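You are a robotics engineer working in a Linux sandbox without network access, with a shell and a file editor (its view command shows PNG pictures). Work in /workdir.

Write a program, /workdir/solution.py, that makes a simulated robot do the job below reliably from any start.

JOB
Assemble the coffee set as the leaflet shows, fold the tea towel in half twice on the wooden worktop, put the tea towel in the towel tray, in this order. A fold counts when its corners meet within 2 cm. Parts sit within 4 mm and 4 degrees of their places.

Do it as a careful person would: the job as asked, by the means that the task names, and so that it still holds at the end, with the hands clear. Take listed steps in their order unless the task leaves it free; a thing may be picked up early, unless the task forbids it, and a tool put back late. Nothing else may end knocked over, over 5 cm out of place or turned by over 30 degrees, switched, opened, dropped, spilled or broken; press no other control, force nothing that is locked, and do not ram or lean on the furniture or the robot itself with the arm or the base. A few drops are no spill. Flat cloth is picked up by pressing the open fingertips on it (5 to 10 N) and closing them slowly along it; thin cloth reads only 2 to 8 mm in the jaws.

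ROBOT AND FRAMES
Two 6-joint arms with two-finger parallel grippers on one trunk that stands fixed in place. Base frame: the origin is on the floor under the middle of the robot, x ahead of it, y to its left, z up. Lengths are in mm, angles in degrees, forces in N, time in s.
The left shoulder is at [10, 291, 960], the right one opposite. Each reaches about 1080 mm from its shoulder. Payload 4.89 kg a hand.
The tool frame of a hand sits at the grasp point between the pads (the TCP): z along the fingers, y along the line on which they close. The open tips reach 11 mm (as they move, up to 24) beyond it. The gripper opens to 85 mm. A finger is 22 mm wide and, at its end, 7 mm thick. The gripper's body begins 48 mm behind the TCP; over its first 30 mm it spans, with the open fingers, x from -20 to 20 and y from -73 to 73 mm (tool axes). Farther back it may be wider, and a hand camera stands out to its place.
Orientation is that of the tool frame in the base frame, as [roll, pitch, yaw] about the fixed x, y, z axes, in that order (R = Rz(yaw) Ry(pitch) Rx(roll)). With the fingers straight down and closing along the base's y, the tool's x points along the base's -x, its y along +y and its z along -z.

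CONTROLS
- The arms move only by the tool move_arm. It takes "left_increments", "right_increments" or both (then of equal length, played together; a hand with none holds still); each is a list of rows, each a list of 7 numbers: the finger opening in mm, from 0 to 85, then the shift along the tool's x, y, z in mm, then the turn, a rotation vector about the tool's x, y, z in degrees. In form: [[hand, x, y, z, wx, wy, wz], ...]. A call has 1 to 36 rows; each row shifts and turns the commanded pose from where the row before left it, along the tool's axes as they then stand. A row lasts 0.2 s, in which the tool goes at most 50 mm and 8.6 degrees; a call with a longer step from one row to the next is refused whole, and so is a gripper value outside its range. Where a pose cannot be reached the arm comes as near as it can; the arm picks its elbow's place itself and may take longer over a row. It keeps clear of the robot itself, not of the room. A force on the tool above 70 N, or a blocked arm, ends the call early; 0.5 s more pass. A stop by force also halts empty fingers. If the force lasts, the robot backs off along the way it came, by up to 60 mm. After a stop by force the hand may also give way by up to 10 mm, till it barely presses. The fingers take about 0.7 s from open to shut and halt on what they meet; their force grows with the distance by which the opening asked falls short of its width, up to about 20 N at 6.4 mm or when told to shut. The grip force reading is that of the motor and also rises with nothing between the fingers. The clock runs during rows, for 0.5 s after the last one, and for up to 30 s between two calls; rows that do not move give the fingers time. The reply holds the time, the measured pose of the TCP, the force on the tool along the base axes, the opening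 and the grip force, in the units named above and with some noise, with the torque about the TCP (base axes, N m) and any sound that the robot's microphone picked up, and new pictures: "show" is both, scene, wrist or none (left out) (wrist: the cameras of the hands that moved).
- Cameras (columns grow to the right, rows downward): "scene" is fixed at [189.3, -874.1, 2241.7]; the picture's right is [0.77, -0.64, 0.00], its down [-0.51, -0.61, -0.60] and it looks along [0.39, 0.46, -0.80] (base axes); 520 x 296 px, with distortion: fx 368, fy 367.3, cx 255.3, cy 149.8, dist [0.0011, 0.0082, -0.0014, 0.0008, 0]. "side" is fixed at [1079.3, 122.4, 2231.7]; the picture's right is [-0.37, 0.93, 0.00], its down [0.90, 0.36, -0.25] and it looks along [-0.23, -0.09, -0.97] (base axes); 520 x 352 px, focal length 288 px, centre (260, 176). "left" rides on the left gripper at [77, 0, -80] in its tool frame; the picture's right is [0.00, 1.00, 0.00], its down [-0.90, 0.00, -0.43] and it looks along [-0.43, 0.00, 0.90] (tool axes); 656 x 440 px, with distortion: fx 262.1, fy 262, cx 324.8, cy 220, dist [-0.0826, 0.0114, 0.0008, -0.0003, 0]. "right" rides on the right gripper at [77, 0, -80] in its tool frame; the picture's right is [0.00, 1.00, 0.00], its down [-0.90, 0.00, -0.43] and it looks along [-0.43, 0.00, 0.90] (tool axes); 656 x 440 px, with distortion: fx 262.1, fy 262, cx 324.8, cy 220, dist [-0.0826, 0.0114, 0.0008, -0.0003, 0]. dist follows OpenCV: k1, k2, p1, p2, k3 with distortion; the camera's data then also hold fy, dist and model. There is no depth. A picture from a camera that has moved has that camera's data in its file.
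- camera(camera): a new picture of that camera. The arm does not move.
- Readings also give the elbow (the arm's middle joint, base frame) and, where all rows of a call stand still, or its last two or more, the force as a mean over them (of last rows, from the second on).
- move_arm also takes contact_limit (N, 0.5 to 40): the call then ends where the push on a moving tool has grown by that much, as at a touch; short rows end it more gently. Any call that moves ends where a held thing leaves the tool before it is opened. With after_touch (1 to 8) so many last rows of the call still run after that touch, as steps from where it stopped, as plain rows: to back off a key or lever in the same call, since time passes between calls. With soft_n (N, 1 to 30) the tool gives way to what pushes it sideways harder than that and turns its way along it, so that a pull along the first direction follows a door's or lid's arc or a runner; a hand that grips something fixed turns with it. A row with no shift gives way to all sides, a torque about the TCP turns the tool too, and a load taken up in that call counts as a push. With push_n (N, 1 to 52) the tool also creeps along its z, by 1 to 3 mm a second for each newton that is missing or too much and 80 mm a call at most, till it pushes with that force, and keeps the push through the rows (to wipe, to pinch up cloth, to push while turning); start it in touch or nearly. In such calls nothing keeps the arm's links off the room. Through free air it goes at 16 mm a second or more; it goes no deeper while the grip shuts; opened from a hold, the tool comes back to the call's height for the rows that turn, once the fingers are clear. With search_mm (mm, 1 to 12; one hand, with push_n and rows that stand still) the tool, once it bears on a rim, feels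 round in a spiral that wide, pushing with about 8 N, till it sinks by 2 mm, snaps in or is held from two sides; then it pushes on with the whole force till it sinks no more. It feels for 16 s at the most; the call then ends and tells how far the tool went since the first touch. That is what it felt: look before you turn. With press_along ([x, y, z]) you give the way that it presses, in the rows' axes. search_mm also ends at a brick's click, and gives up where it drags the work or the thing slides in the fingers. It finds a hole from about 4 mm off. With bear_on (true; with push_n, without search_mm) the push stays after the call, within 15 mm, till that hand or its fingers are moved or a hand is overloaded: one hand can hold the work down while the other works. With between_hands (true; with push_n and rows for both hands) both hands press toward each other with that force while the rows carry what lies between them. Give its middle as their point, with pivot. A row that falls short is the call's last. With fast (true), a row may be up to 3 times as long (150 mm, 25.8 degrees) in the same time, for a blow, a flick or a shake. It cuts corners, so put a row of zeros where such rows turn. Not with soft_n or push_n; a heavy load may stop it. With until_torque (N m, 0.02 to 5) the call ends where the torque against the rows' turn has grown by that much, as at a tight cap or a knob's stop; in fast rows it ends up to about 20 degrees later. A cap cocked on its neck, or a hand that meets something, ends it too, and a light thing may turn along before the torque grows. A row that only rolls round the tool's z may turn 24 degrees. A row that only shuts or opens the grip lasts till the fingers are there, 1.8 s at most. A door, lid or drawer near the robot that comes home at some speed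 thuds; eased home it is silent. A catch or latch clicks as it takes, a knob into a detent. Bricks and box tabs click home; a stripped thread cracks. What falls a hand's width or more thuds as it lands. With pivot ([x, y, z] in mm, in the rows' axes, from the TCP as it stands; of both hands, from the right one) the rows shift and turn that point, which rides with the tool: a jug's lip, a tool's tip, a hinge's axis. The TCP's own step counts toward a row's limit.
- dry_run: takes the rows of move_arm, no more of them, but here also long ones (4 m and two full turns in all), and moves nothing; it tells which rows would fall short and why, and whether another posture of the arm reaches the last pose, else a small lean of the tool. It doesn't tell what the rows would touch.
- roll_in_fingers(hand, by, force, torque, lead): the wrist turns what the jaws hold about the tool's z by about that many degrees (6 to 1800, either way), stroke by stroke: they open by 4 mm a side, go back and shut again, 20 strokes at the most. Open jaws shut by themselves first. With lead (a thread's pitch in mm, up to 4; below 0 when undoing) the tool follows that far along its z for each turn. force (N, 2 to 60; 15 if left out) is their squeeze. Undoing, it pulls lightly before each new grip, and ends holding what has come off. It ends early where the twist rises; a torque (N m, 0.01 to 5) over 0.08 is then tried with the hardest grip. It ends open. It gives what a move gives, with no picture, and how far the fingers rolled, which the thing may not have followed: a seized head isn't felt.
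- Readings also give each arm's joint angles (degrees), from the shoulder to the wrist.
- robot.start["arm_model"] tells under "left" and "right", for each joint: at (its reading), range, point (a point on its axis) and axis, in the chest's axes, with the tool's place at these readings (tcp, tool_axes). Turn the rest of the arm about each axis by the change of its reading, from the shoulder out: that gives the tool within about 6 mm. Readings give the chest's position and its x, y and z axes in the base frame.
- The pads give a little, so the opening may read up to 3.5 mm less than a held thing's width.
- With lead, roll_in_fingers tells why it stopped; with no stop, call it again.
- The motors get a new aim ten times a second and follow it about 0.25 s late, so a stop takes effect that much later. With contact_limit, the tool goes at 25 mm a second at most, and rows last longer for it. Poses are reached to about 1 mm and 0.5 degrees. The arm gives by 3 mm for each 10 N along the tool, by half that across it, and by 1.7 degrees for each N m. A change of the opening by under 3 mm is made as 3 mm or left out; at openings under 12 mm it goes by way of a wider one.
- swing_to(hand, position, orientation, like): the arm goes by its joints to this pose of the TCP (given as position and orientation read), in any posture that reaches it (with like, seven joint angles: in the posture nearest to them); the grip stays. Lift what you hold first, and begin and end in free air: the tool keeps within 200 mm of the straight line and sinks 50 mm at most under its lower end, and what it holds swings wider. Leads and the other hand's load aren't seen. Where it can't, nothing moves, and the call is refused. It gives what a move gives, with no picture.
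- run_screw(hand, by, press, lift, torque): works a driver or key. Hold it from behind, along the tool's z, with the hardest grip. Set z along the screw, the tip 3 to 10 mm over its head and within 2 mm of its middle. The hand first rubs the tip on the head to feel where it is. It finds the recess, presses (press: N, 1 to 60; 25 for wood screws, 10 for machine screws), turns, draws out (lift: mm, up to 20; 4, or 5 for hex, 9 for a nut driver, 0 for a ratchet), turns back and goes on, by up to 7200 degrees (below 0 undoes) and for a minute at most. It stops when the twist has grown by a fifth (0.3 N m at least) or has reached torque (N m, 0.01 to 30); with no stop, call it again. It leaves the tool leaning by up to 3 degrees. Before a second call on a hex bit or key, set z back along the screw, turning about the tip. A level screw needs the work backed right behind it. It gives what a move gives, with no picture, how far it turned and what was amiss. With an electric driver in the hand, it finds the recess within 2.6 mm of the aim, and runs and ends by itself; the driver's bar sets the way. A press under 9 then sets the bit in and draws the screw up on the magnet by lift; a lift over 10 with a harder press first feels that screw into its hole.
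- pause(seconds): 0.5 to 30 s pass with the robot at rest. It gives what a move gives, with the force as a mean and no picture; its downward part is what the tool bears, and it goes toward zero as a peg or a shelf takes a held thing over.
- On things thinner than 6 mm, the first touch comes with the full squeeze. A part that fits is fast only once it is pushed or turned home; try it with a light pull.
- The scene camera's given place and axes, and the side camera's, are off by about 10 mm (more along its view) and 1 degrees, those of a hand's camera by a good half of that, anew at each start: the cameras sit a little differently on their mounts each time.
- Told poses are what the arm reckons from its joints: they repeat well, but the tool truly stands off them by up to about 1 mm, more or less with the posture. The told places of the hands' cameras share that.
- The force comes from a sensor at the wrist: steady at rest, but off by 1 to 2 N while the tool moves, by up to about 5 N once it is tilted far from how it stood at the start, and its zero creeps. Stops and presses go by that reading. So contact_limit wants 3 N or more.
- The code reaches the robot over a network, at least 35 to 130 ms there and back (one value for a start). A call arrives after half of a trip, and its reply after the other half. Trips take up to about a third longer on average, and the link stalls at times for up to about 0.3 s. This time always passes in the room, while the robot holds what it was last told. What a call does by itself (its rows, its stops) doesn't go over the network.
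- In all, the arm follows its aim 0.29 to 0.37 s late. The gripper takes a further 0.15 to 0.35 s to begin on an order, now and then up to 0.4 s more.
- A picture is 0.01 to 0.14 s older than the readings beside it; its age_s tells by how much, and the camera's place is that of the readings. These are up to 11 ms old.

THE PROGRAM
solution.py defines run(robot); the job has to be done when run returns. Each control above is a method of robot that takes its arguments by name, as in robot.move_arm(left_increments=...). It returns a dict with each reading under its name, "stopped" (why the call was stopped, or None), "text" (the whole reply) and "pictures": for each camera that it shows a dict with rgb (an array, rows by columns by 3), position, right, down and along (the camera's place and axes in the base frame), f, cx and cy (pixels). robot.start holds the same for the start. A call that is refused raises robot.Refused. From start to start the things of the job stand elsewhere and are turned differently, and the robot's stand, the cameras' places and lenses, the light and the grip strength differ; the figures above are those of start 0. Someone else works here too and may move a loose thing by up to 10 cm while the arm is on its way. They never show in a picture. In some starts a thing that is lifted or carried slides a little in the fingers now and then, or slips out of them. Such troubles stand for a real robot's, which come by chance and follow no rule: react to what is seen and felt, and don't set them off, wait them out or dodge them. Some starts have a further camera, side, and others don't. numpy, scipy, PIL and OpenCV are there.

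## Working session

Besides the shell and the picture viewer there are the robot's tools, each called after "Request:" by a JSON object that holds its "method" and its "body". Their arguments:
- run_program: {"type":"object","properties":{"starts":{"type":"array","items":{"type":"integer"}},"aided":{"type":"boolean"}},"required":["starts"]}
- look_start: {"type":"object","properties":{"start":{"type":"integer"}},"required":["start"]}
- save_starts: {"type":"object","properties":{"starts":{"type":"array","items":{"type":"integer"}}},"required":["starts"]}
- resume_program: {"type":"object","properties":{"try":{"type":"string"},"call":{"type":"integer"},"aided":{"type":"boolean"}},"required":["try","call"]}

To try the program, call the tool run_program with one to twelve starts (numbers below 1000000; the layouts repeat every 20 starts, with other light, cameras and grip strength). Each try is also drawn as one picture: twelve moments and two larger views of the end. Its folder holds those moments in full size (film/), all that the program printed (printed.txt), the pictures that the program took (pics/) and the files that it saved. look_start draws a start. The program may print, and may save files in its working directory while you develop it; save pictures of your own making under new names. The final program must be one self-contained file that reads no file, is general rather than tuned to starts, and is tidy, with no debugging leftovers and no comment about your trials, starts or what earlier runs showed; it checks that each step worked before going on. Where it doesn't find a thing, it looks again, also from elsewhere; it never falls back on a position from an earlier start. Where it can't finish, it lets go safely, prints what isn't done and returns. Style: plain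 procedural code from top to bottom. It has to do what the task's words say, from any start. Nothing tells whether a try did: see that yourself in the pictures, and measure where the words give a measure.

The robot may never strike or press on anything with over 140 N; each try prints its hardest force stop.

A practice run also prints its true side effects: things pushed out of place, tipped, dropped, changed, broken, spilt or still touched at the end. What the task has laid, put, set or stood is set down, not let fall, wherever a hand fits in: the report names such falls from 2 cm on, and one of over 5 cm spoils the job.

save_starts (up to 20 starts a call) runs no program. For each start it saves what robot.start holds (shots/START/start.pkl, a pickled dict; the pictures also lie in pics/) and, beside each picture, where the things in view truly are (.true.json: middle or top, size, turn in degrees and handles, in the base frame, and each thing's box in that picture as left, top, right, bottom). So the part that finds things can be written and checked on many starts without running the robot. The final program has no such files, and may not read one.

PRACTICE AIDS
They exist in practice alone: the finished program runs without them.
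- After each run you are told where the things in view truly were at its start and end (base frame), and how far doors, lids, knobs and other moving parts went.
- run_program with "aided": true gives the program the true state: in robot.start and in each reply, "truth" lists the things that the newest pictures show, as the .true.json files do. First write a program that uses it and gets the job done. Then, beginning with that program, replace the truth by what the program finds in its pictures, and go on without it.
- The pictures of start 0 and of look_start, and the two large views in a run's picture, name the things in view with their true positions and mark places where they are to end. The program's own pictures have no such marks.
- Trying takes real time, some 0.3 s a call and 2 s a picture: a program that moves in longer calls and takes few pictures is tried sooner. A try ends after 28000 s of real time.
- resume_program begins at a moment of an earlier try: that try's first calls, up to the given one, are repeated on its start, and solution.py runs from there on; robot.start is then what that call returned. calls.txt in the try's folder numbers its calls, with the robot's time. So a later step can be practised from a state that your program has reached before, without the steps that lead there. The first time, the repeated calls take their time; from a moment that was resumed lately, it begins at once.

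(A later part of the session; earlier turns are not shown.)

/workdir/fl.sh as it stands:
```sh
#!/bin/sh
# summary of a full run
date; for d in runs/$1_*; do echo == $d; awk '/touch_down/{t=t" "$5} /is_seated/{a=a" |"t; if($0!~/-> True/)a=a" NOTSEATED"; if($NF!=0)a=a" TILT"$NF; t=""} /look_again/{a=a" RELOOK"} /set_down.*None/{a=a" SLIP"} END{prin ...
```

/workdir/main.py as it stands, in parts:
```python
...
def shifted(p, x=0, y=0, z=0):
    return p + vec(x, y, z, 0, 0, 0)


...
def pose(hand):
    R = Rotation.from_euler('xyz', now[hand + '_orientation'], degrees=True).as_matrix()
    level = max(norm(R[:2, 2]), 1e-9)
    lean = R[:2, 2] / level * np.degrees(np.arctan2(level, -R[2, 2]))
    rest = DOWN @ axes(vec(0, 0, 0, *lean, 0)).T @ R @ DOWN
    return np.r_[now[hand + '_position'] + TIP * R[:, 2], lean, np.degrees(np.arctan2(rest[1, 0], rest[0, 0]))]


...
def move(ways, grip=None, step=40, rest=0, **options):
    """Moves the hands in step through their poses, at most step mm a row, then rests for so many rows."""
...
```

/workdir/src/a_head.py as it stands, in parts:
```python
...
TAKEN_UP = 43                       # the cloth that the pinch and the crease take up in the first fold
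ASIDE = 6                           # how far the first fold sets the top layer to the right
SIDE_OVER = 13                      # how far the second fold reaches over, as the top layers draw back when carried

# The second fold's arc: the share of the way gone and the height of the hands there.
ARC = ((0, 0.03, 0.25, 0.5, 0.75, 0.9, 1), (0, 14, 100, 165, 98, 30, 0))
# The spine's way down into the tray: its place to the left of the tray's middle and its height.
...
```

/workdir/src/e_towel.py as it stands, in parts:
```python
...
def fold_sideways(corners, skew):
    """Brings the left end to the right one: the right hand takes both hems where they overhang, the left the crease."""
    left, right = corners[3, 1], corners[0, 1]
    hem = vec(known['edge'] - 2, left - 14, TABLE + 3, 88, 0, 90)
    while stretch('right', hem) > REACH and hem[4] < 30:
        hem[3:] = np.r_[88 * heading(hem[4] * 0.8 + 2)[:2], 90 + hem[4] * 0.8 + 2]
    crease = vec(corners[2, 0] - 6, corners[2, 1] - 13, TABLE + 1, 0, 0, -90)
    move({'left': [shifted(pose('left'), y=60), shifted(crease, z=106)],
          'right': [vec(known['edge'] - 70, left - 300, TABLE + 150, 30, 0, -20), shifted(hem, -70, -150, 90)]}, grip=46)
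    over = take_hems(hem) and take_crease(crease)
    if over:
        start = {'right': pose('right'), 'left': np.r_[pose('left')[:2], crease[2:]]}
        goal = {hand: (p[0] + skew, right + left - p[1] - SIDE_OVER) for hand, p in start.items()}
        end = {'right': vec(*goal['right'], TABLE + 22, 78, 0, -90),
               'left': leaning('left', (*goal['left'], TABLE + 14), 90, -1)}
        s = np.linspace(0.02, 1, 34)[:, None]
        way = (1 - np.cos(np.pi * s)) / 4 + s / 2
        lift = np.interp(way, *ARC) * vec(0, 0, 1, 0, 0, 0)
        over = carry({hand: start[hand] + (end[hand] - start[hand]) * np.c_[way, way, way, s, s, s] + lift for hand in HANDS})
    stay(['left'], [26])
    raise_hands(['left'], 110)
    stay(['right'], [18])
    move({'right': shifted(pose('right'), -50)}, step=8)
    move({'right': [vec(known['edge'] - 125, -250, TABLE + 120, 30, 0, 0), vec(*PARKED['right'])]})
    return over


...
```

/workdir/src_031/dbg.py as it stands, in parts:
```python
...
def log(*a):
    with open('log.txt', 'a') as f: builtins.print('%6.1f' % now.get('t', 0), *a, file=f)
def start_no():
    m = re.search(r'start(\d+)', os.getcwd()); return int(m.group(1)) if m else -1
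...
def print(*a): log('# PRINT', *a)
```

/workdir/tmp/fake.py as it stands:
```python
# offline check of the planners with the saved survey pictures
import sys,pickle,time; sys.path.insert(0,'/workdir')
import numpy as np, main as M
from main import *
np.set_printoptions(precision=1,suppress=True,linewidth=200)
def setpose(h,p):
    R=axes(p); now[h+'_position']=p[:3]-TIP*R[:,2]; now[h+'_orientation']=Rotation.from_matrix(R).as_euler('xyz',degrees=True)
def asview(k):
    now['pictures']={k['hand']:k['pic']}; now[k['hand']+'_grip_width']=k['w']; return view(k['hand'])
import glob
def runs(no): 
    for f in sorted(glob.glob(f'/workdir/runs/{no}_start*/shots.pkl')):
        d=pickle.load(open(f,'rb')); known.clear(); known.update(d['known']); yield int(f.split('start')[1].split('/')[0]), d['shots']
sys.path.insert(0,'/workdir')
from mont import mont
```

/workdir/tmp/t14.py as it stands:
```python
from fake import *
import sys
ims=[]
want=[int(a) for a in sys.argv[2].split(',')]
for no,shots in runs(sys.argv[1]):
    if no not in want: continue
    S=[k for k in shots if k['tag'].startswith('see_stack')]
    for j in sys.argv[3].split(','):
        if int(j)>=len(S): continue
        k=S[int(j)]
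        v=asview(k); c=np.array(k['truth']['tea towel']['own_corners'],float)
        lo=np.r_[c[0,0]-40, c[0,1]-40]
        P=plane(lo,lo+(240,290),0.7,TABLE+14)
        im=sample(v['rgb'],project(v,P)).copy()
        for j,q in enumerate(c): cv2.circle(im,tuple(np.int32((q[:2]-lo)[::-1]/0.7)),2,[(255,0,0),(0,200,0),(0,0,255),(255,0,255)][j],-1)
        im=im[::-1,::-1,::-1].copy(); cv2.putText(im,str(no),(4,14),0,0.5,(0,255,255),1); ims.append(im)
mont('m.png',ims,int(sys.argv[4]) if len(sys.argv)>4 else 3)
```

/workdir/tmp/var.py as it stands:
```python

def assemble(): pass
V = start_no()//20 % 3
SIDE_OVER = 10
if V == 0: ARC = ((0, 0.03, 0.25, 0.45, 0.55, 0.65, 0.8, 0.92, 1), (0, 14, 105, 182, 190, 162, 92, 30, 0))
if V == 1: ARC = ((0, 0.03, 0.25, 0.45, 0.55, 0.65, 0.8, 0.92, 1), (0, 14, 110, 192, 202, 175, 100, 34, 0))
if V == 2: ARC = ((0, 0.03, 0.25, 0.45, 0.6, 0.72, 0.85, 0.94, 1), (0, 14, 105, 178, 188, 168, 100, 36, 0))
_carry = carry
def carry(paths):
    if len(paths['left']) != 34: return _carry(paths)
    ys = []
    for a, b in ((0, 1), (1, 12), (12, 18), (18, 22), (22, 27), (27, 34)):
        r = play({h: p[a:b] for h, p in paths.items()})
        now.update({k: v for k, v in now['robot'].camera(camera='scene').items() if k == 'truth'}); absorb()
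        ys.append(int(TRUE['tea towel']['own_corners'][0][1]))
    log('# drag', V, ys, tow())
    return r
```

```bash
cd /workdir; ./fl.sh 036 150 | grep -v -E "seat|pinch \[left,right|see_towel  \(|take_hems"
```

```text
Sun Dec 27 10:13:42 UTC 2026
== runs/036_start540
  74.6 # see_towel  c0(-13,-112,-5) c1(+10,+0,11) c3(-15,289,-9) c2-c3(-10,-3,-4) top 15 MAX 10
  94.5 # pinch [left] 30 -> True [2.4]
 106.1 # drag 0 [-109, -109, -112, -112, -112, -118] TRUE c0(-11,-118,-4) c1(+9,+1,12) c2(-15,+1,29) c3(-1,-8,28) top 31 MAX 24
 122.3 # see_stack  c0(-9,-117,-12) c1(-1,+0,4) c2(-6,-12,-20) c3(-19,-11,2) top 21 MAX 22
 142.2 # see_stack  c0(58,-117,1) c1(+7,-1,11) c2(-16,-15,1) c3(-12,-11,13) top 20 MAX 27
 151.9 # pinch [left] 38 -> True [3.2]
 168.4 # see_stack  c0(139,373,5) c1(+3,+1,9) c2(-9,-15,5) c3(-6,-7,14) top 24 MAX 20
== runs/036_start542
  78.1 # see_towel  c0(-13,-162,-10) c1(+6,+0,8) c3(-11,240,-3) c2-c3(-9,-5,5) top 15 MAX 10
  97.7 # pinch [left] 30 -> True [2.4]
 109.4 # drag 0 [-157, -157, -160, -160, -160, -166] TRUE c0(-10,-166,-5) c1(+6,+3,11) c2(-14,+0,26) c3(+0,-9,26) top 33 MAX 20
 126.0 # see_stack  c0(-9,-164,-10) c1(-1,+1,4) c2(-16,-12,-2) c3(-14,-10,7) top 18 MAX 20
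 146.2 # see_stack  c0(63,-164,1) c1(+6,+0,10) c2(-11,-13,8) c3(-7,-10,16) top 18 MAX 21
 156.0 # pinch [left] 38 -> True [8.4]
 172.1 # see_stack  c0(148,292,5) c1(+4,-1,12) c2(-10,-13,13) c3(-11,+4,18) top 26 MAX 18
== runs/036_start546
  73.5 # see_towel  c0(-15,-112,-7) c1(+11,-1,10) c3(-10,290,-2) c2-c3(-13,-6,1) top 15 MAX 14
  93.3 # pinch [left] 30 -> True [7.9]
 105.5 # drag 0 [-111, -111, -111, -111, -111, -118] TRUE c0(-14,-118,-8) c1(+8,-1,10) c2(-7,+1,27) c3(+10,-10,25) top 28 MAX 20
 122.3 # see_stack  c0(-11,-117,-13) c1(-2,-2,2) c2(-13,-13,-3) c3(-5,-14,7) top 19 MAX 18
 143.5 # see_stack  c0(59,-118,1) c1(+5,-2,9) c2(-7,-13,7) c3(+3,-13,13) top 19 MAX 16
 153.1 # pinch [left] 38 -> True [7.9]
 169.5 # see_stack  c0(83,367,5) c1(+6,-2,13) c2(-3,-13,12) c3(+7,-1,17) top 28 MAX 16
== runs/036_start560
  72.4 # see_towel  c0(-11,-111,-5) c1(+4,+1,9) c3(-9,291,-3) c2-c3(-12,-4,-1) top 16 MAX 13
  92.3 # pinch [left] 30 -> True [7.6]
 103.7 # drag 1 [-110, -110, -110, -110, -110, -111] TRUE c0(-10,-111,-5) c1(+3,+2,9) c2(-11,-8,27) c3(+7,-13,27) top 28 MAX 19
 121.3 # see_stack  c0(-9,-111,-8) c1(-4,+1,3) c2(-13,-14,-10) c3(-2,-17,5) top 18 MAX 19
 141.3 # see_stack  c0(66,-111,1) c1(-2,+1,8) c2(-13,-17,1) c3(+1,-17,8) top 18 MAX 21
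 151.0 # pinch [left] 38 -> True [3.2]
 167.2 # see_stack  c0(149,370,5) c1(+3,+1,15) c2(-3,-19,11) c3(+8,-10,16) top 26 MAX 21
== runs/036_start562
  81.5 # see_towel  c0(-15,-163,-9) c1(+5,+0,7) c3(-10,240,-1) c2-c3(-11,-5,2) top 15 MAX 12
 100.5 # pinch [left] 30 -> True [7.6]
 111.6 # drag 1 [-161, -161, -161, -161, -161, -163] TRUE c0(-13,-163,-11) c1(+3,+0,6) c2(-11,-3,27) c3(+6,-12,26) top 27 MAX 19
 127.8 # see_stack  c0(-8,-163,-15) c1(-3,-1,0) c2(-17,-16,-7) c3(-8,-15,4) top 19 MAX 23
 146.4 # see_stack  c0(59,-163,1) c1(+7,-1,11) c2(-8,-16,9) c3(+3,-14,15) top 19 MAX 21
 156.0 # pinch [left] 38 -> True [3.0]
 171.6 # see_stack  c0(115,307,5) c1(+2,+1,12) c2(-6,-13,9) c3(+5,-7,15) top 26 MAX 16
== runs/036_start566
  74.8 # see_towel  c0(-13,-113,-10) c1(+6,+0,7) c3(-10,289,-2) c2-c3(-11,-4,2) top 15 MAX 12
  95.2 # pinch [left] 30 -> True [2.3]
 107.4 # drag 1 [-109, -108, -108, -108, -108, -108] TRUE c0(-11,-108,-8) c1(+5,+1,8) c2(-14,-7,27) c3(+3,-16,28) top 28 MAX 21
 124.5 # see_stack  c0(-11,-107,-11) c1(+1,+1,5) c2(-17,-9,-7) c3(-4,-23,0) top 18 MAX 25
 144.9 # see_stack  c0(62,-107,1) c1(+6,+0,11) c2(-13,-13,2) c3(+0,-22,4) top 20 MAX 23
 154.8 # pinch [left] 38 -> True [6.8]
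 171.5 # see_stack  c0(89,365,5) c1(+1,+2,9) c2(-7,-24,15) c3(-1,-13,11) top 26 MAX 27
== runs/036_start580
  74.4 # see_towel  c0(-13,-114,-6) c1(+8,+0,10) c3(-12,289,-3) c2-c3(-11,-5,2) top 15 MAX 12
  94.0 # pinch [left] 30 -> True [2.4]
 106.1 # drag 2 [-110, -110, -112, -112, -112, -112] TRUE c0(-10,-112,-4) c1(+8,+1,12) c2(-13,-7,28) c3(+3,-17,29) top 36 MAX 22
 123.2 # see_stack  c0(-10,-112,-8) c1(+2,+1,6) c2(-18,-6,-9) c3(-9,-21,9) top 29 MAX 25
 143.7 # see_stack  c0(64,-112,1) c1(+3,+0,8) c2(-21,-8,1) c3(-9,-21,11) top 31 MAX 25
 153.6 # pinch [left] 38 -> True [5.5]
 170.2 # see_stack  c0(151,378,5) c1(+3,-1,9) c2(-7,-29,5) c3(-2,-24,11) top 32 MAX 30
== runs/036_start582
  72.5 # see_towel  c0(-15,-161,-12) c1(+8,-1,9) c3(-10,241,-2) c2-c3(-10,-6,3) top 15 MAX 12
  92.3 # pinch [left] 30 -> True [8.5]
 104.3 # drag 2 [-157, -160, -164, -165, -165, -165] TRUE c0(-9,-165,-11) c1(+5,+1,10) c2(-13,-1,26) c3(+2,-11,26) top 31 MAX 18
 107.6   play fold_sideways  False None ('left', '[ 683.3 -167.6 1027.2    0.2    0.2   89.9]', 'to', '[ 683.2 -167.9 1034.1   -0.1    0.4   89.9]', '
 120.6 # see_stack  c0(-8,-164,-13) c1(-1,+0,6) c2(-22,-3,-1) c3(-15,-17,-1) top 22 MAX 23
 140.7 # see_stack  c0(64,-165,1) c1(+7,-1,9) c2(-14,-4,3) c3(-7,-18,4) top 22 MAX 22
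 150.6 # pinch [left] 38 -> True [7.9]
 166.9 # see_stack  c0(139,302,5) c1(+5,-4,8) c2(-10,-23,20) c3(-5,-15,14) top 40 MAX 25
 166.9 # is_in_tray -> False 
 172.2 # see_stack  c0(139,302,5) c1(+5,-4,8) c2(-10,-23,20) c3(-5,-15,14) top 40 MAX 25
 181.5 # pinch [left] 38 -> True [7.2]
 196.6 # see_stack  c0(142,397,5) c1(+2,-10,5) c2(-9,-77,5) c3(-4,-55,10) top 37 MAX 78
== runs/036_start586
  74.7 # see_towel  c0(-13,-111,-11) c1(+6,+0,7) c3(-11,291,-6) c2-c3(-11,-5,-2) top 15 MAX 12
  94.1 # pinch [left] 30 -> True [2.6]
 105.8 # drag 2 [-105, -106, -111, -113, -113, -114] TRUE c0(-7,-114,-3) c1(+8,+4,13) c2(-18,-2,27) c3(-3,-12,28) top 31 MAX 27
 122.1 # see_stack  c0(-7,-113,-8) c1(+1,+1,5) c2(-2,-12,-20) c3(-16,-17,3) top 18 MAX 25
 143.9 # see_stack  c0(69,-114,1) c1(+7,+1,10) c2(-15,-18,1) c3(-12,-15,11) top 17 MAX 29
 153.0 # pinch [left] 38 -> True [3.3]
 170.6 # see_stack  c0(110,361,5) c1(+10,+4,14) c2(-7,-15,7) c3(-6,-6,20) top 26 MAX 25
== runs/036_start600
  74.5 # see_towel  c0(-14,-113,-10) c1(+6,+0,7) c3(-10,289,-3) c2-c3(-12,-5,0) top 15 MAX 13
  94.2 # pinch [left] 30 -> True [2.7]
 105.5 # drag 0 [-109, -110, -114, -114, -114, -124] TRUE c0(-13,-124,-10) c1(+5,+1,7) c2(-11,+8,27) c3(+5,-1,28) top 32 MAX 18
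 121.7 # see_stack  c0(-6,-123,-16) c1(-3,-1,1) c2(-18,-4,-8) c3(-15,-3,4) top 23 MAX 18
 143.0 # see_stack  c0(61,-124,1) c1(+9,+0,12) c2(-9,-3,11) c3(-2,-1,19) top 23 MAX 18
 152.7 # pinch [left] 38 -> True [2.7]
 168.9 # see_stack  c0(136,370,5) c1(+7,+0,15) c2(-2,+2,14) c3(+3,+10,21) top 27 MAX 11
== runs/036_start622
  74.1 # see_towel  c0(-12,-162,-10) c1(+6,+0,7) c3(-12,240,-5) c2-c3(-10,-5,2) top 16 MAX 11
  93.7 # pinch [left] 30 -> True [2.5]
 105.8 # drag 1 [-156, -157, -160, -160, -160, -160] TRUE c0(-9,-160,-6) c1(+6,+3,11) c2(-15,-5,27) c3(-1,-14,27) top 28 MAX 22
 122.4 # see_stack  c0(-7,-160,-8) c1(+2,+2,7) c2(-12,-11,-16) c3(-12,-21,0) top 17 MAX 27
 142.8 # see_stack  c0(66,-160,1) c1(+8,+0,10) c2(-14,-20,1) c3(-8,-21,8) top 19 MAX 30
 153.0 # pinch [left] 38 -> True [3.2]
 169.2 # see_stack  c0(144,313,5) c1(+2,+5,9) c2(-13,-26,5) c3(-12,-16,11) top 29 MAX 34
== runs/036_start646
  74.2 # see_towel  c0(-14,-112,-9) c1(+8,+0,9) c3(-12,290,-4) c2-c3(-10,-4,3) top 15 MAX 11
  93.5 # pinch [left] 30 -> True [2.4]
 105.2 # drag 2 [-107, -107, -110, -111, -111, -111] TRUE c0(-10,-111,-5) c1(+8,+2,12) c2(-15,-3,27) c3(+0,-12,28) top 31 MAX 24
 121.5 # see_stack  c0(-10,-110,-9) c1(+3,+2,7) c2(-16,-9,-13) c3(-16,-17,0) top 24 MAX 27
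 144.3 # see_stack  c0(65,-111,1) c1(+10,+1,12) c2(-16,-14,1) c3(-12,-16,7) top 23 MAX 30
 153.9 # pinch [left] 38 -> True [6.5]
 170.1 # see_stack  c0(94,369,5) c1(+14,+7,12) c2(-12,-23,5) c3(-12,-11,9) top 26 MAX 40
```

```bash
cd /workdir; grep -E "see_stack|see_tray" runs/036_start582/log.txt | cut -c1-120; cd tmp; python3 t14.py 036 582,560,646 1,2 2
```

```text
 120.6 # see_stack -> (542,-178) (687,-192) (694,25) (541,16) cpu 0.1 TRUE c0(-8,-164,-13) c1(-1,+0,6) c2(-22,-3,-1) c3(
 135.3 # see_tray -> None cpu 0.1 ('[813.4 402.7 910. ]', '1.3', [803.0, 401.0, 925.0], -89.0)
 140.7 # see_stack -> (622,-180) (767,-194) (774,25) (611,17) cpu 0.1 TRUE c0(64,-165,1) c1(+7,-1,9) c2(-14,-4,3) c3(-7,
 166.9 # see_stack -> (684,292) (858,264) (854,489) (690,484) cpu 0.1 TRUE c0(139,302,5) c1(+5,-4,8) c2(-10,-23,20) c3(-
 170.3 # see_tray -> None cpu 0.1 ('[801.  402.2 910. ]', '1.1', [803.0, 401.0, 925.0], -89.0)
 172.2 # see_stack -> (683,292) (858,264) (854,489) (690,484) cpu 0.1 TRUE c0(139,302,5) c1(+5,-4,8) c2(-10,-23,20) c3(-
 196.6 # see_stack -> (704,318) (852,299) (854,503) (690,490) cpu 0.1 TRUE c0(142,397,5) c1(+2,-10,5) c2(-9,-77,5) c3(-4
```

View /workdir/tmp/m.png

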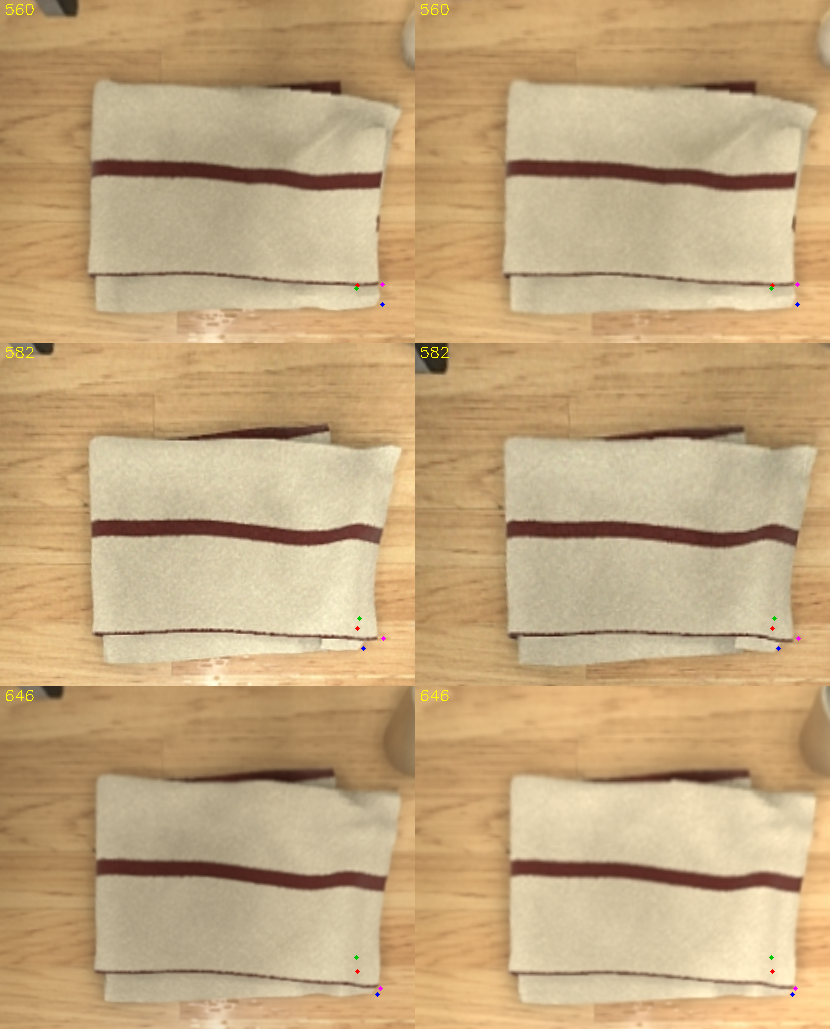

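```bash
cd /workdir; cat > tmp/t31.py <<'E'
import re,glob,sys,numpy as np
np.set_printoptions(precision=1,suppress=True,linewidth=200)
rows=[]
for r in sys.argv[1:]:
  for f in sorted(glob.glob(f'runs/{r}_*/log.txt')):
    L=[l for l in open(f) if '# see_towel' in l]
    a,b=L[-2],L[-1]
    if 'c2-c3' not in b: continue
    n=lambda s:[list(map(int,m.split(','))) for m in re.findall(r'\(([-+\d,]+)\)',s)]
    A,B=n(a),n(b)
    c0,c1,c3,c23=B[4:8]
    rows.append([B[0][1]-c0[1],B[1][1]-c0[1],B[2][1]-c3[1],B[3][1]-c3[1],A[0][1]-c0[1],A[1][1]-c0[1],A[2][1]-c3[1],A[3][1]-c3[1],A[1][0]-A[2][0],A[5][0]-A[6][0],B[1][0]-B[2][0],c3[1]-c0[1]])
R=np.array(rows,float); print('after: nr fr fl nl | before: nr fr fl nl | skew seen,true, crease | len'); print(len(R),R.mean(0)); print(R.std(0))
print('sum errs',[( (R[:,i]+R[:,j]).mean().round(1),(R[:,i]+R[:,j]).std().round(1)) for i,j in((0,3),(1,2),(4,7),(5,6))])
E
python3 tmp/t31.py 029 030 031 035; python3 tmp/t31.py 036
```

```text
after: nr fr fl nl | before: nr fr fl nl | skew seen,true, crease | len
46 [  8.    7.9   9.2  -1.2   5.3   7.6   5.6   2.4   1.7   1.7   2.9 402. ]
[0.9 1.7 1.2 1.8 1.2 1.3 1.6 0.9 1.4 1.4 2.6 0.6]
sum errs [(np.float64(6.8), np.float64(2.2)), (np.float64(17.2), np.float64(2.4)), (np.float64(7.7), np.float64(1.8)), (np.float64(13.2), np.float64(2.6))]
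after: nr fr fl nl | before: nr fr fl nl | skew seen,true, crease | len
12 [  5.    5.8   8.2  -6.8   5.    7.7   5.3   2.7   1.7   1.8   2.3 402.1]
[0.7 1.1 1.3 1.2 1.1 0.7 1.  0.6 1.2 1.5 2.8 0.5]
sum errs [(np.float64(-1.8), np.float64(1.7)), (np.float64(14.0), np.float64(2.1)), (np.float64(7.7), np.float64(1.3)), (np.float64(13.0), np.float64(1.5))]
```

```bash
cd /workdir; python3 - <<'E'
s=open('src/e_towel.py').read()
def rep(a,b):
    global s
    assert s.count(a)==1,(a,s.count(a))
    s=s.replace(a,b)
rep("    left, right = corners[3, 1], corners[0, 1]\n","    left, middle = corners[3, 1], corners[:, 1].mean()\n")
rep("right + left - p[1] - SIDE_OVER","2 * middle - p[1] - SIDE_OVER")
rep("move({'right': shifted(pose('right'), -50)}, step=8)","move({'right': [shifted(pose('right'), *k) for k in OUT]}, step=8)")
open('src/e_towel.py','w').write(s)
s=open('src/a_head.py').read()
rep("ASIDE = 6 ","OUT = ((-3, -36), (-50, -40))\nASIDE = 2 ")
rep("SIDE_OVER = 13","SIDE_OVER = 8 ")
rep("ARC = ((0, 0.03, 0.25, 0.5, 0.75, 0.9, 1), (0, 14, 100, 165, 98, 30, 0))","ARC = ((0, 0.03, 0.25, 0.45, 0.55, 0.65, 0.8, 0.92, 1), (0, 14, 105, 182, 190, 162, 92, 30, 0))")
open('src/a_head.py','w').write(s)
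s=open('tmp/var.py').read()
a=s.index("V = "); b=s.index("_carry = ")
s=s[:a]+'''V = start_no()//20 % 4
if V in (1, 3): ARC = ((0, 0.03, 0.25, 0.45, 0.55, 0.65, 0.8, 0.92, 1), (0, 14, 102, 173, 180, 155, 88, 30, 0))
if V in (2, 3): OUT = ((-50, 0),)
'''+s[b:]
open('tmp/var.py','w').write(s)
E
./mk.sh src/dbg.py src/dbg2.py tmp/var.py
```

```text
982 main.py
```

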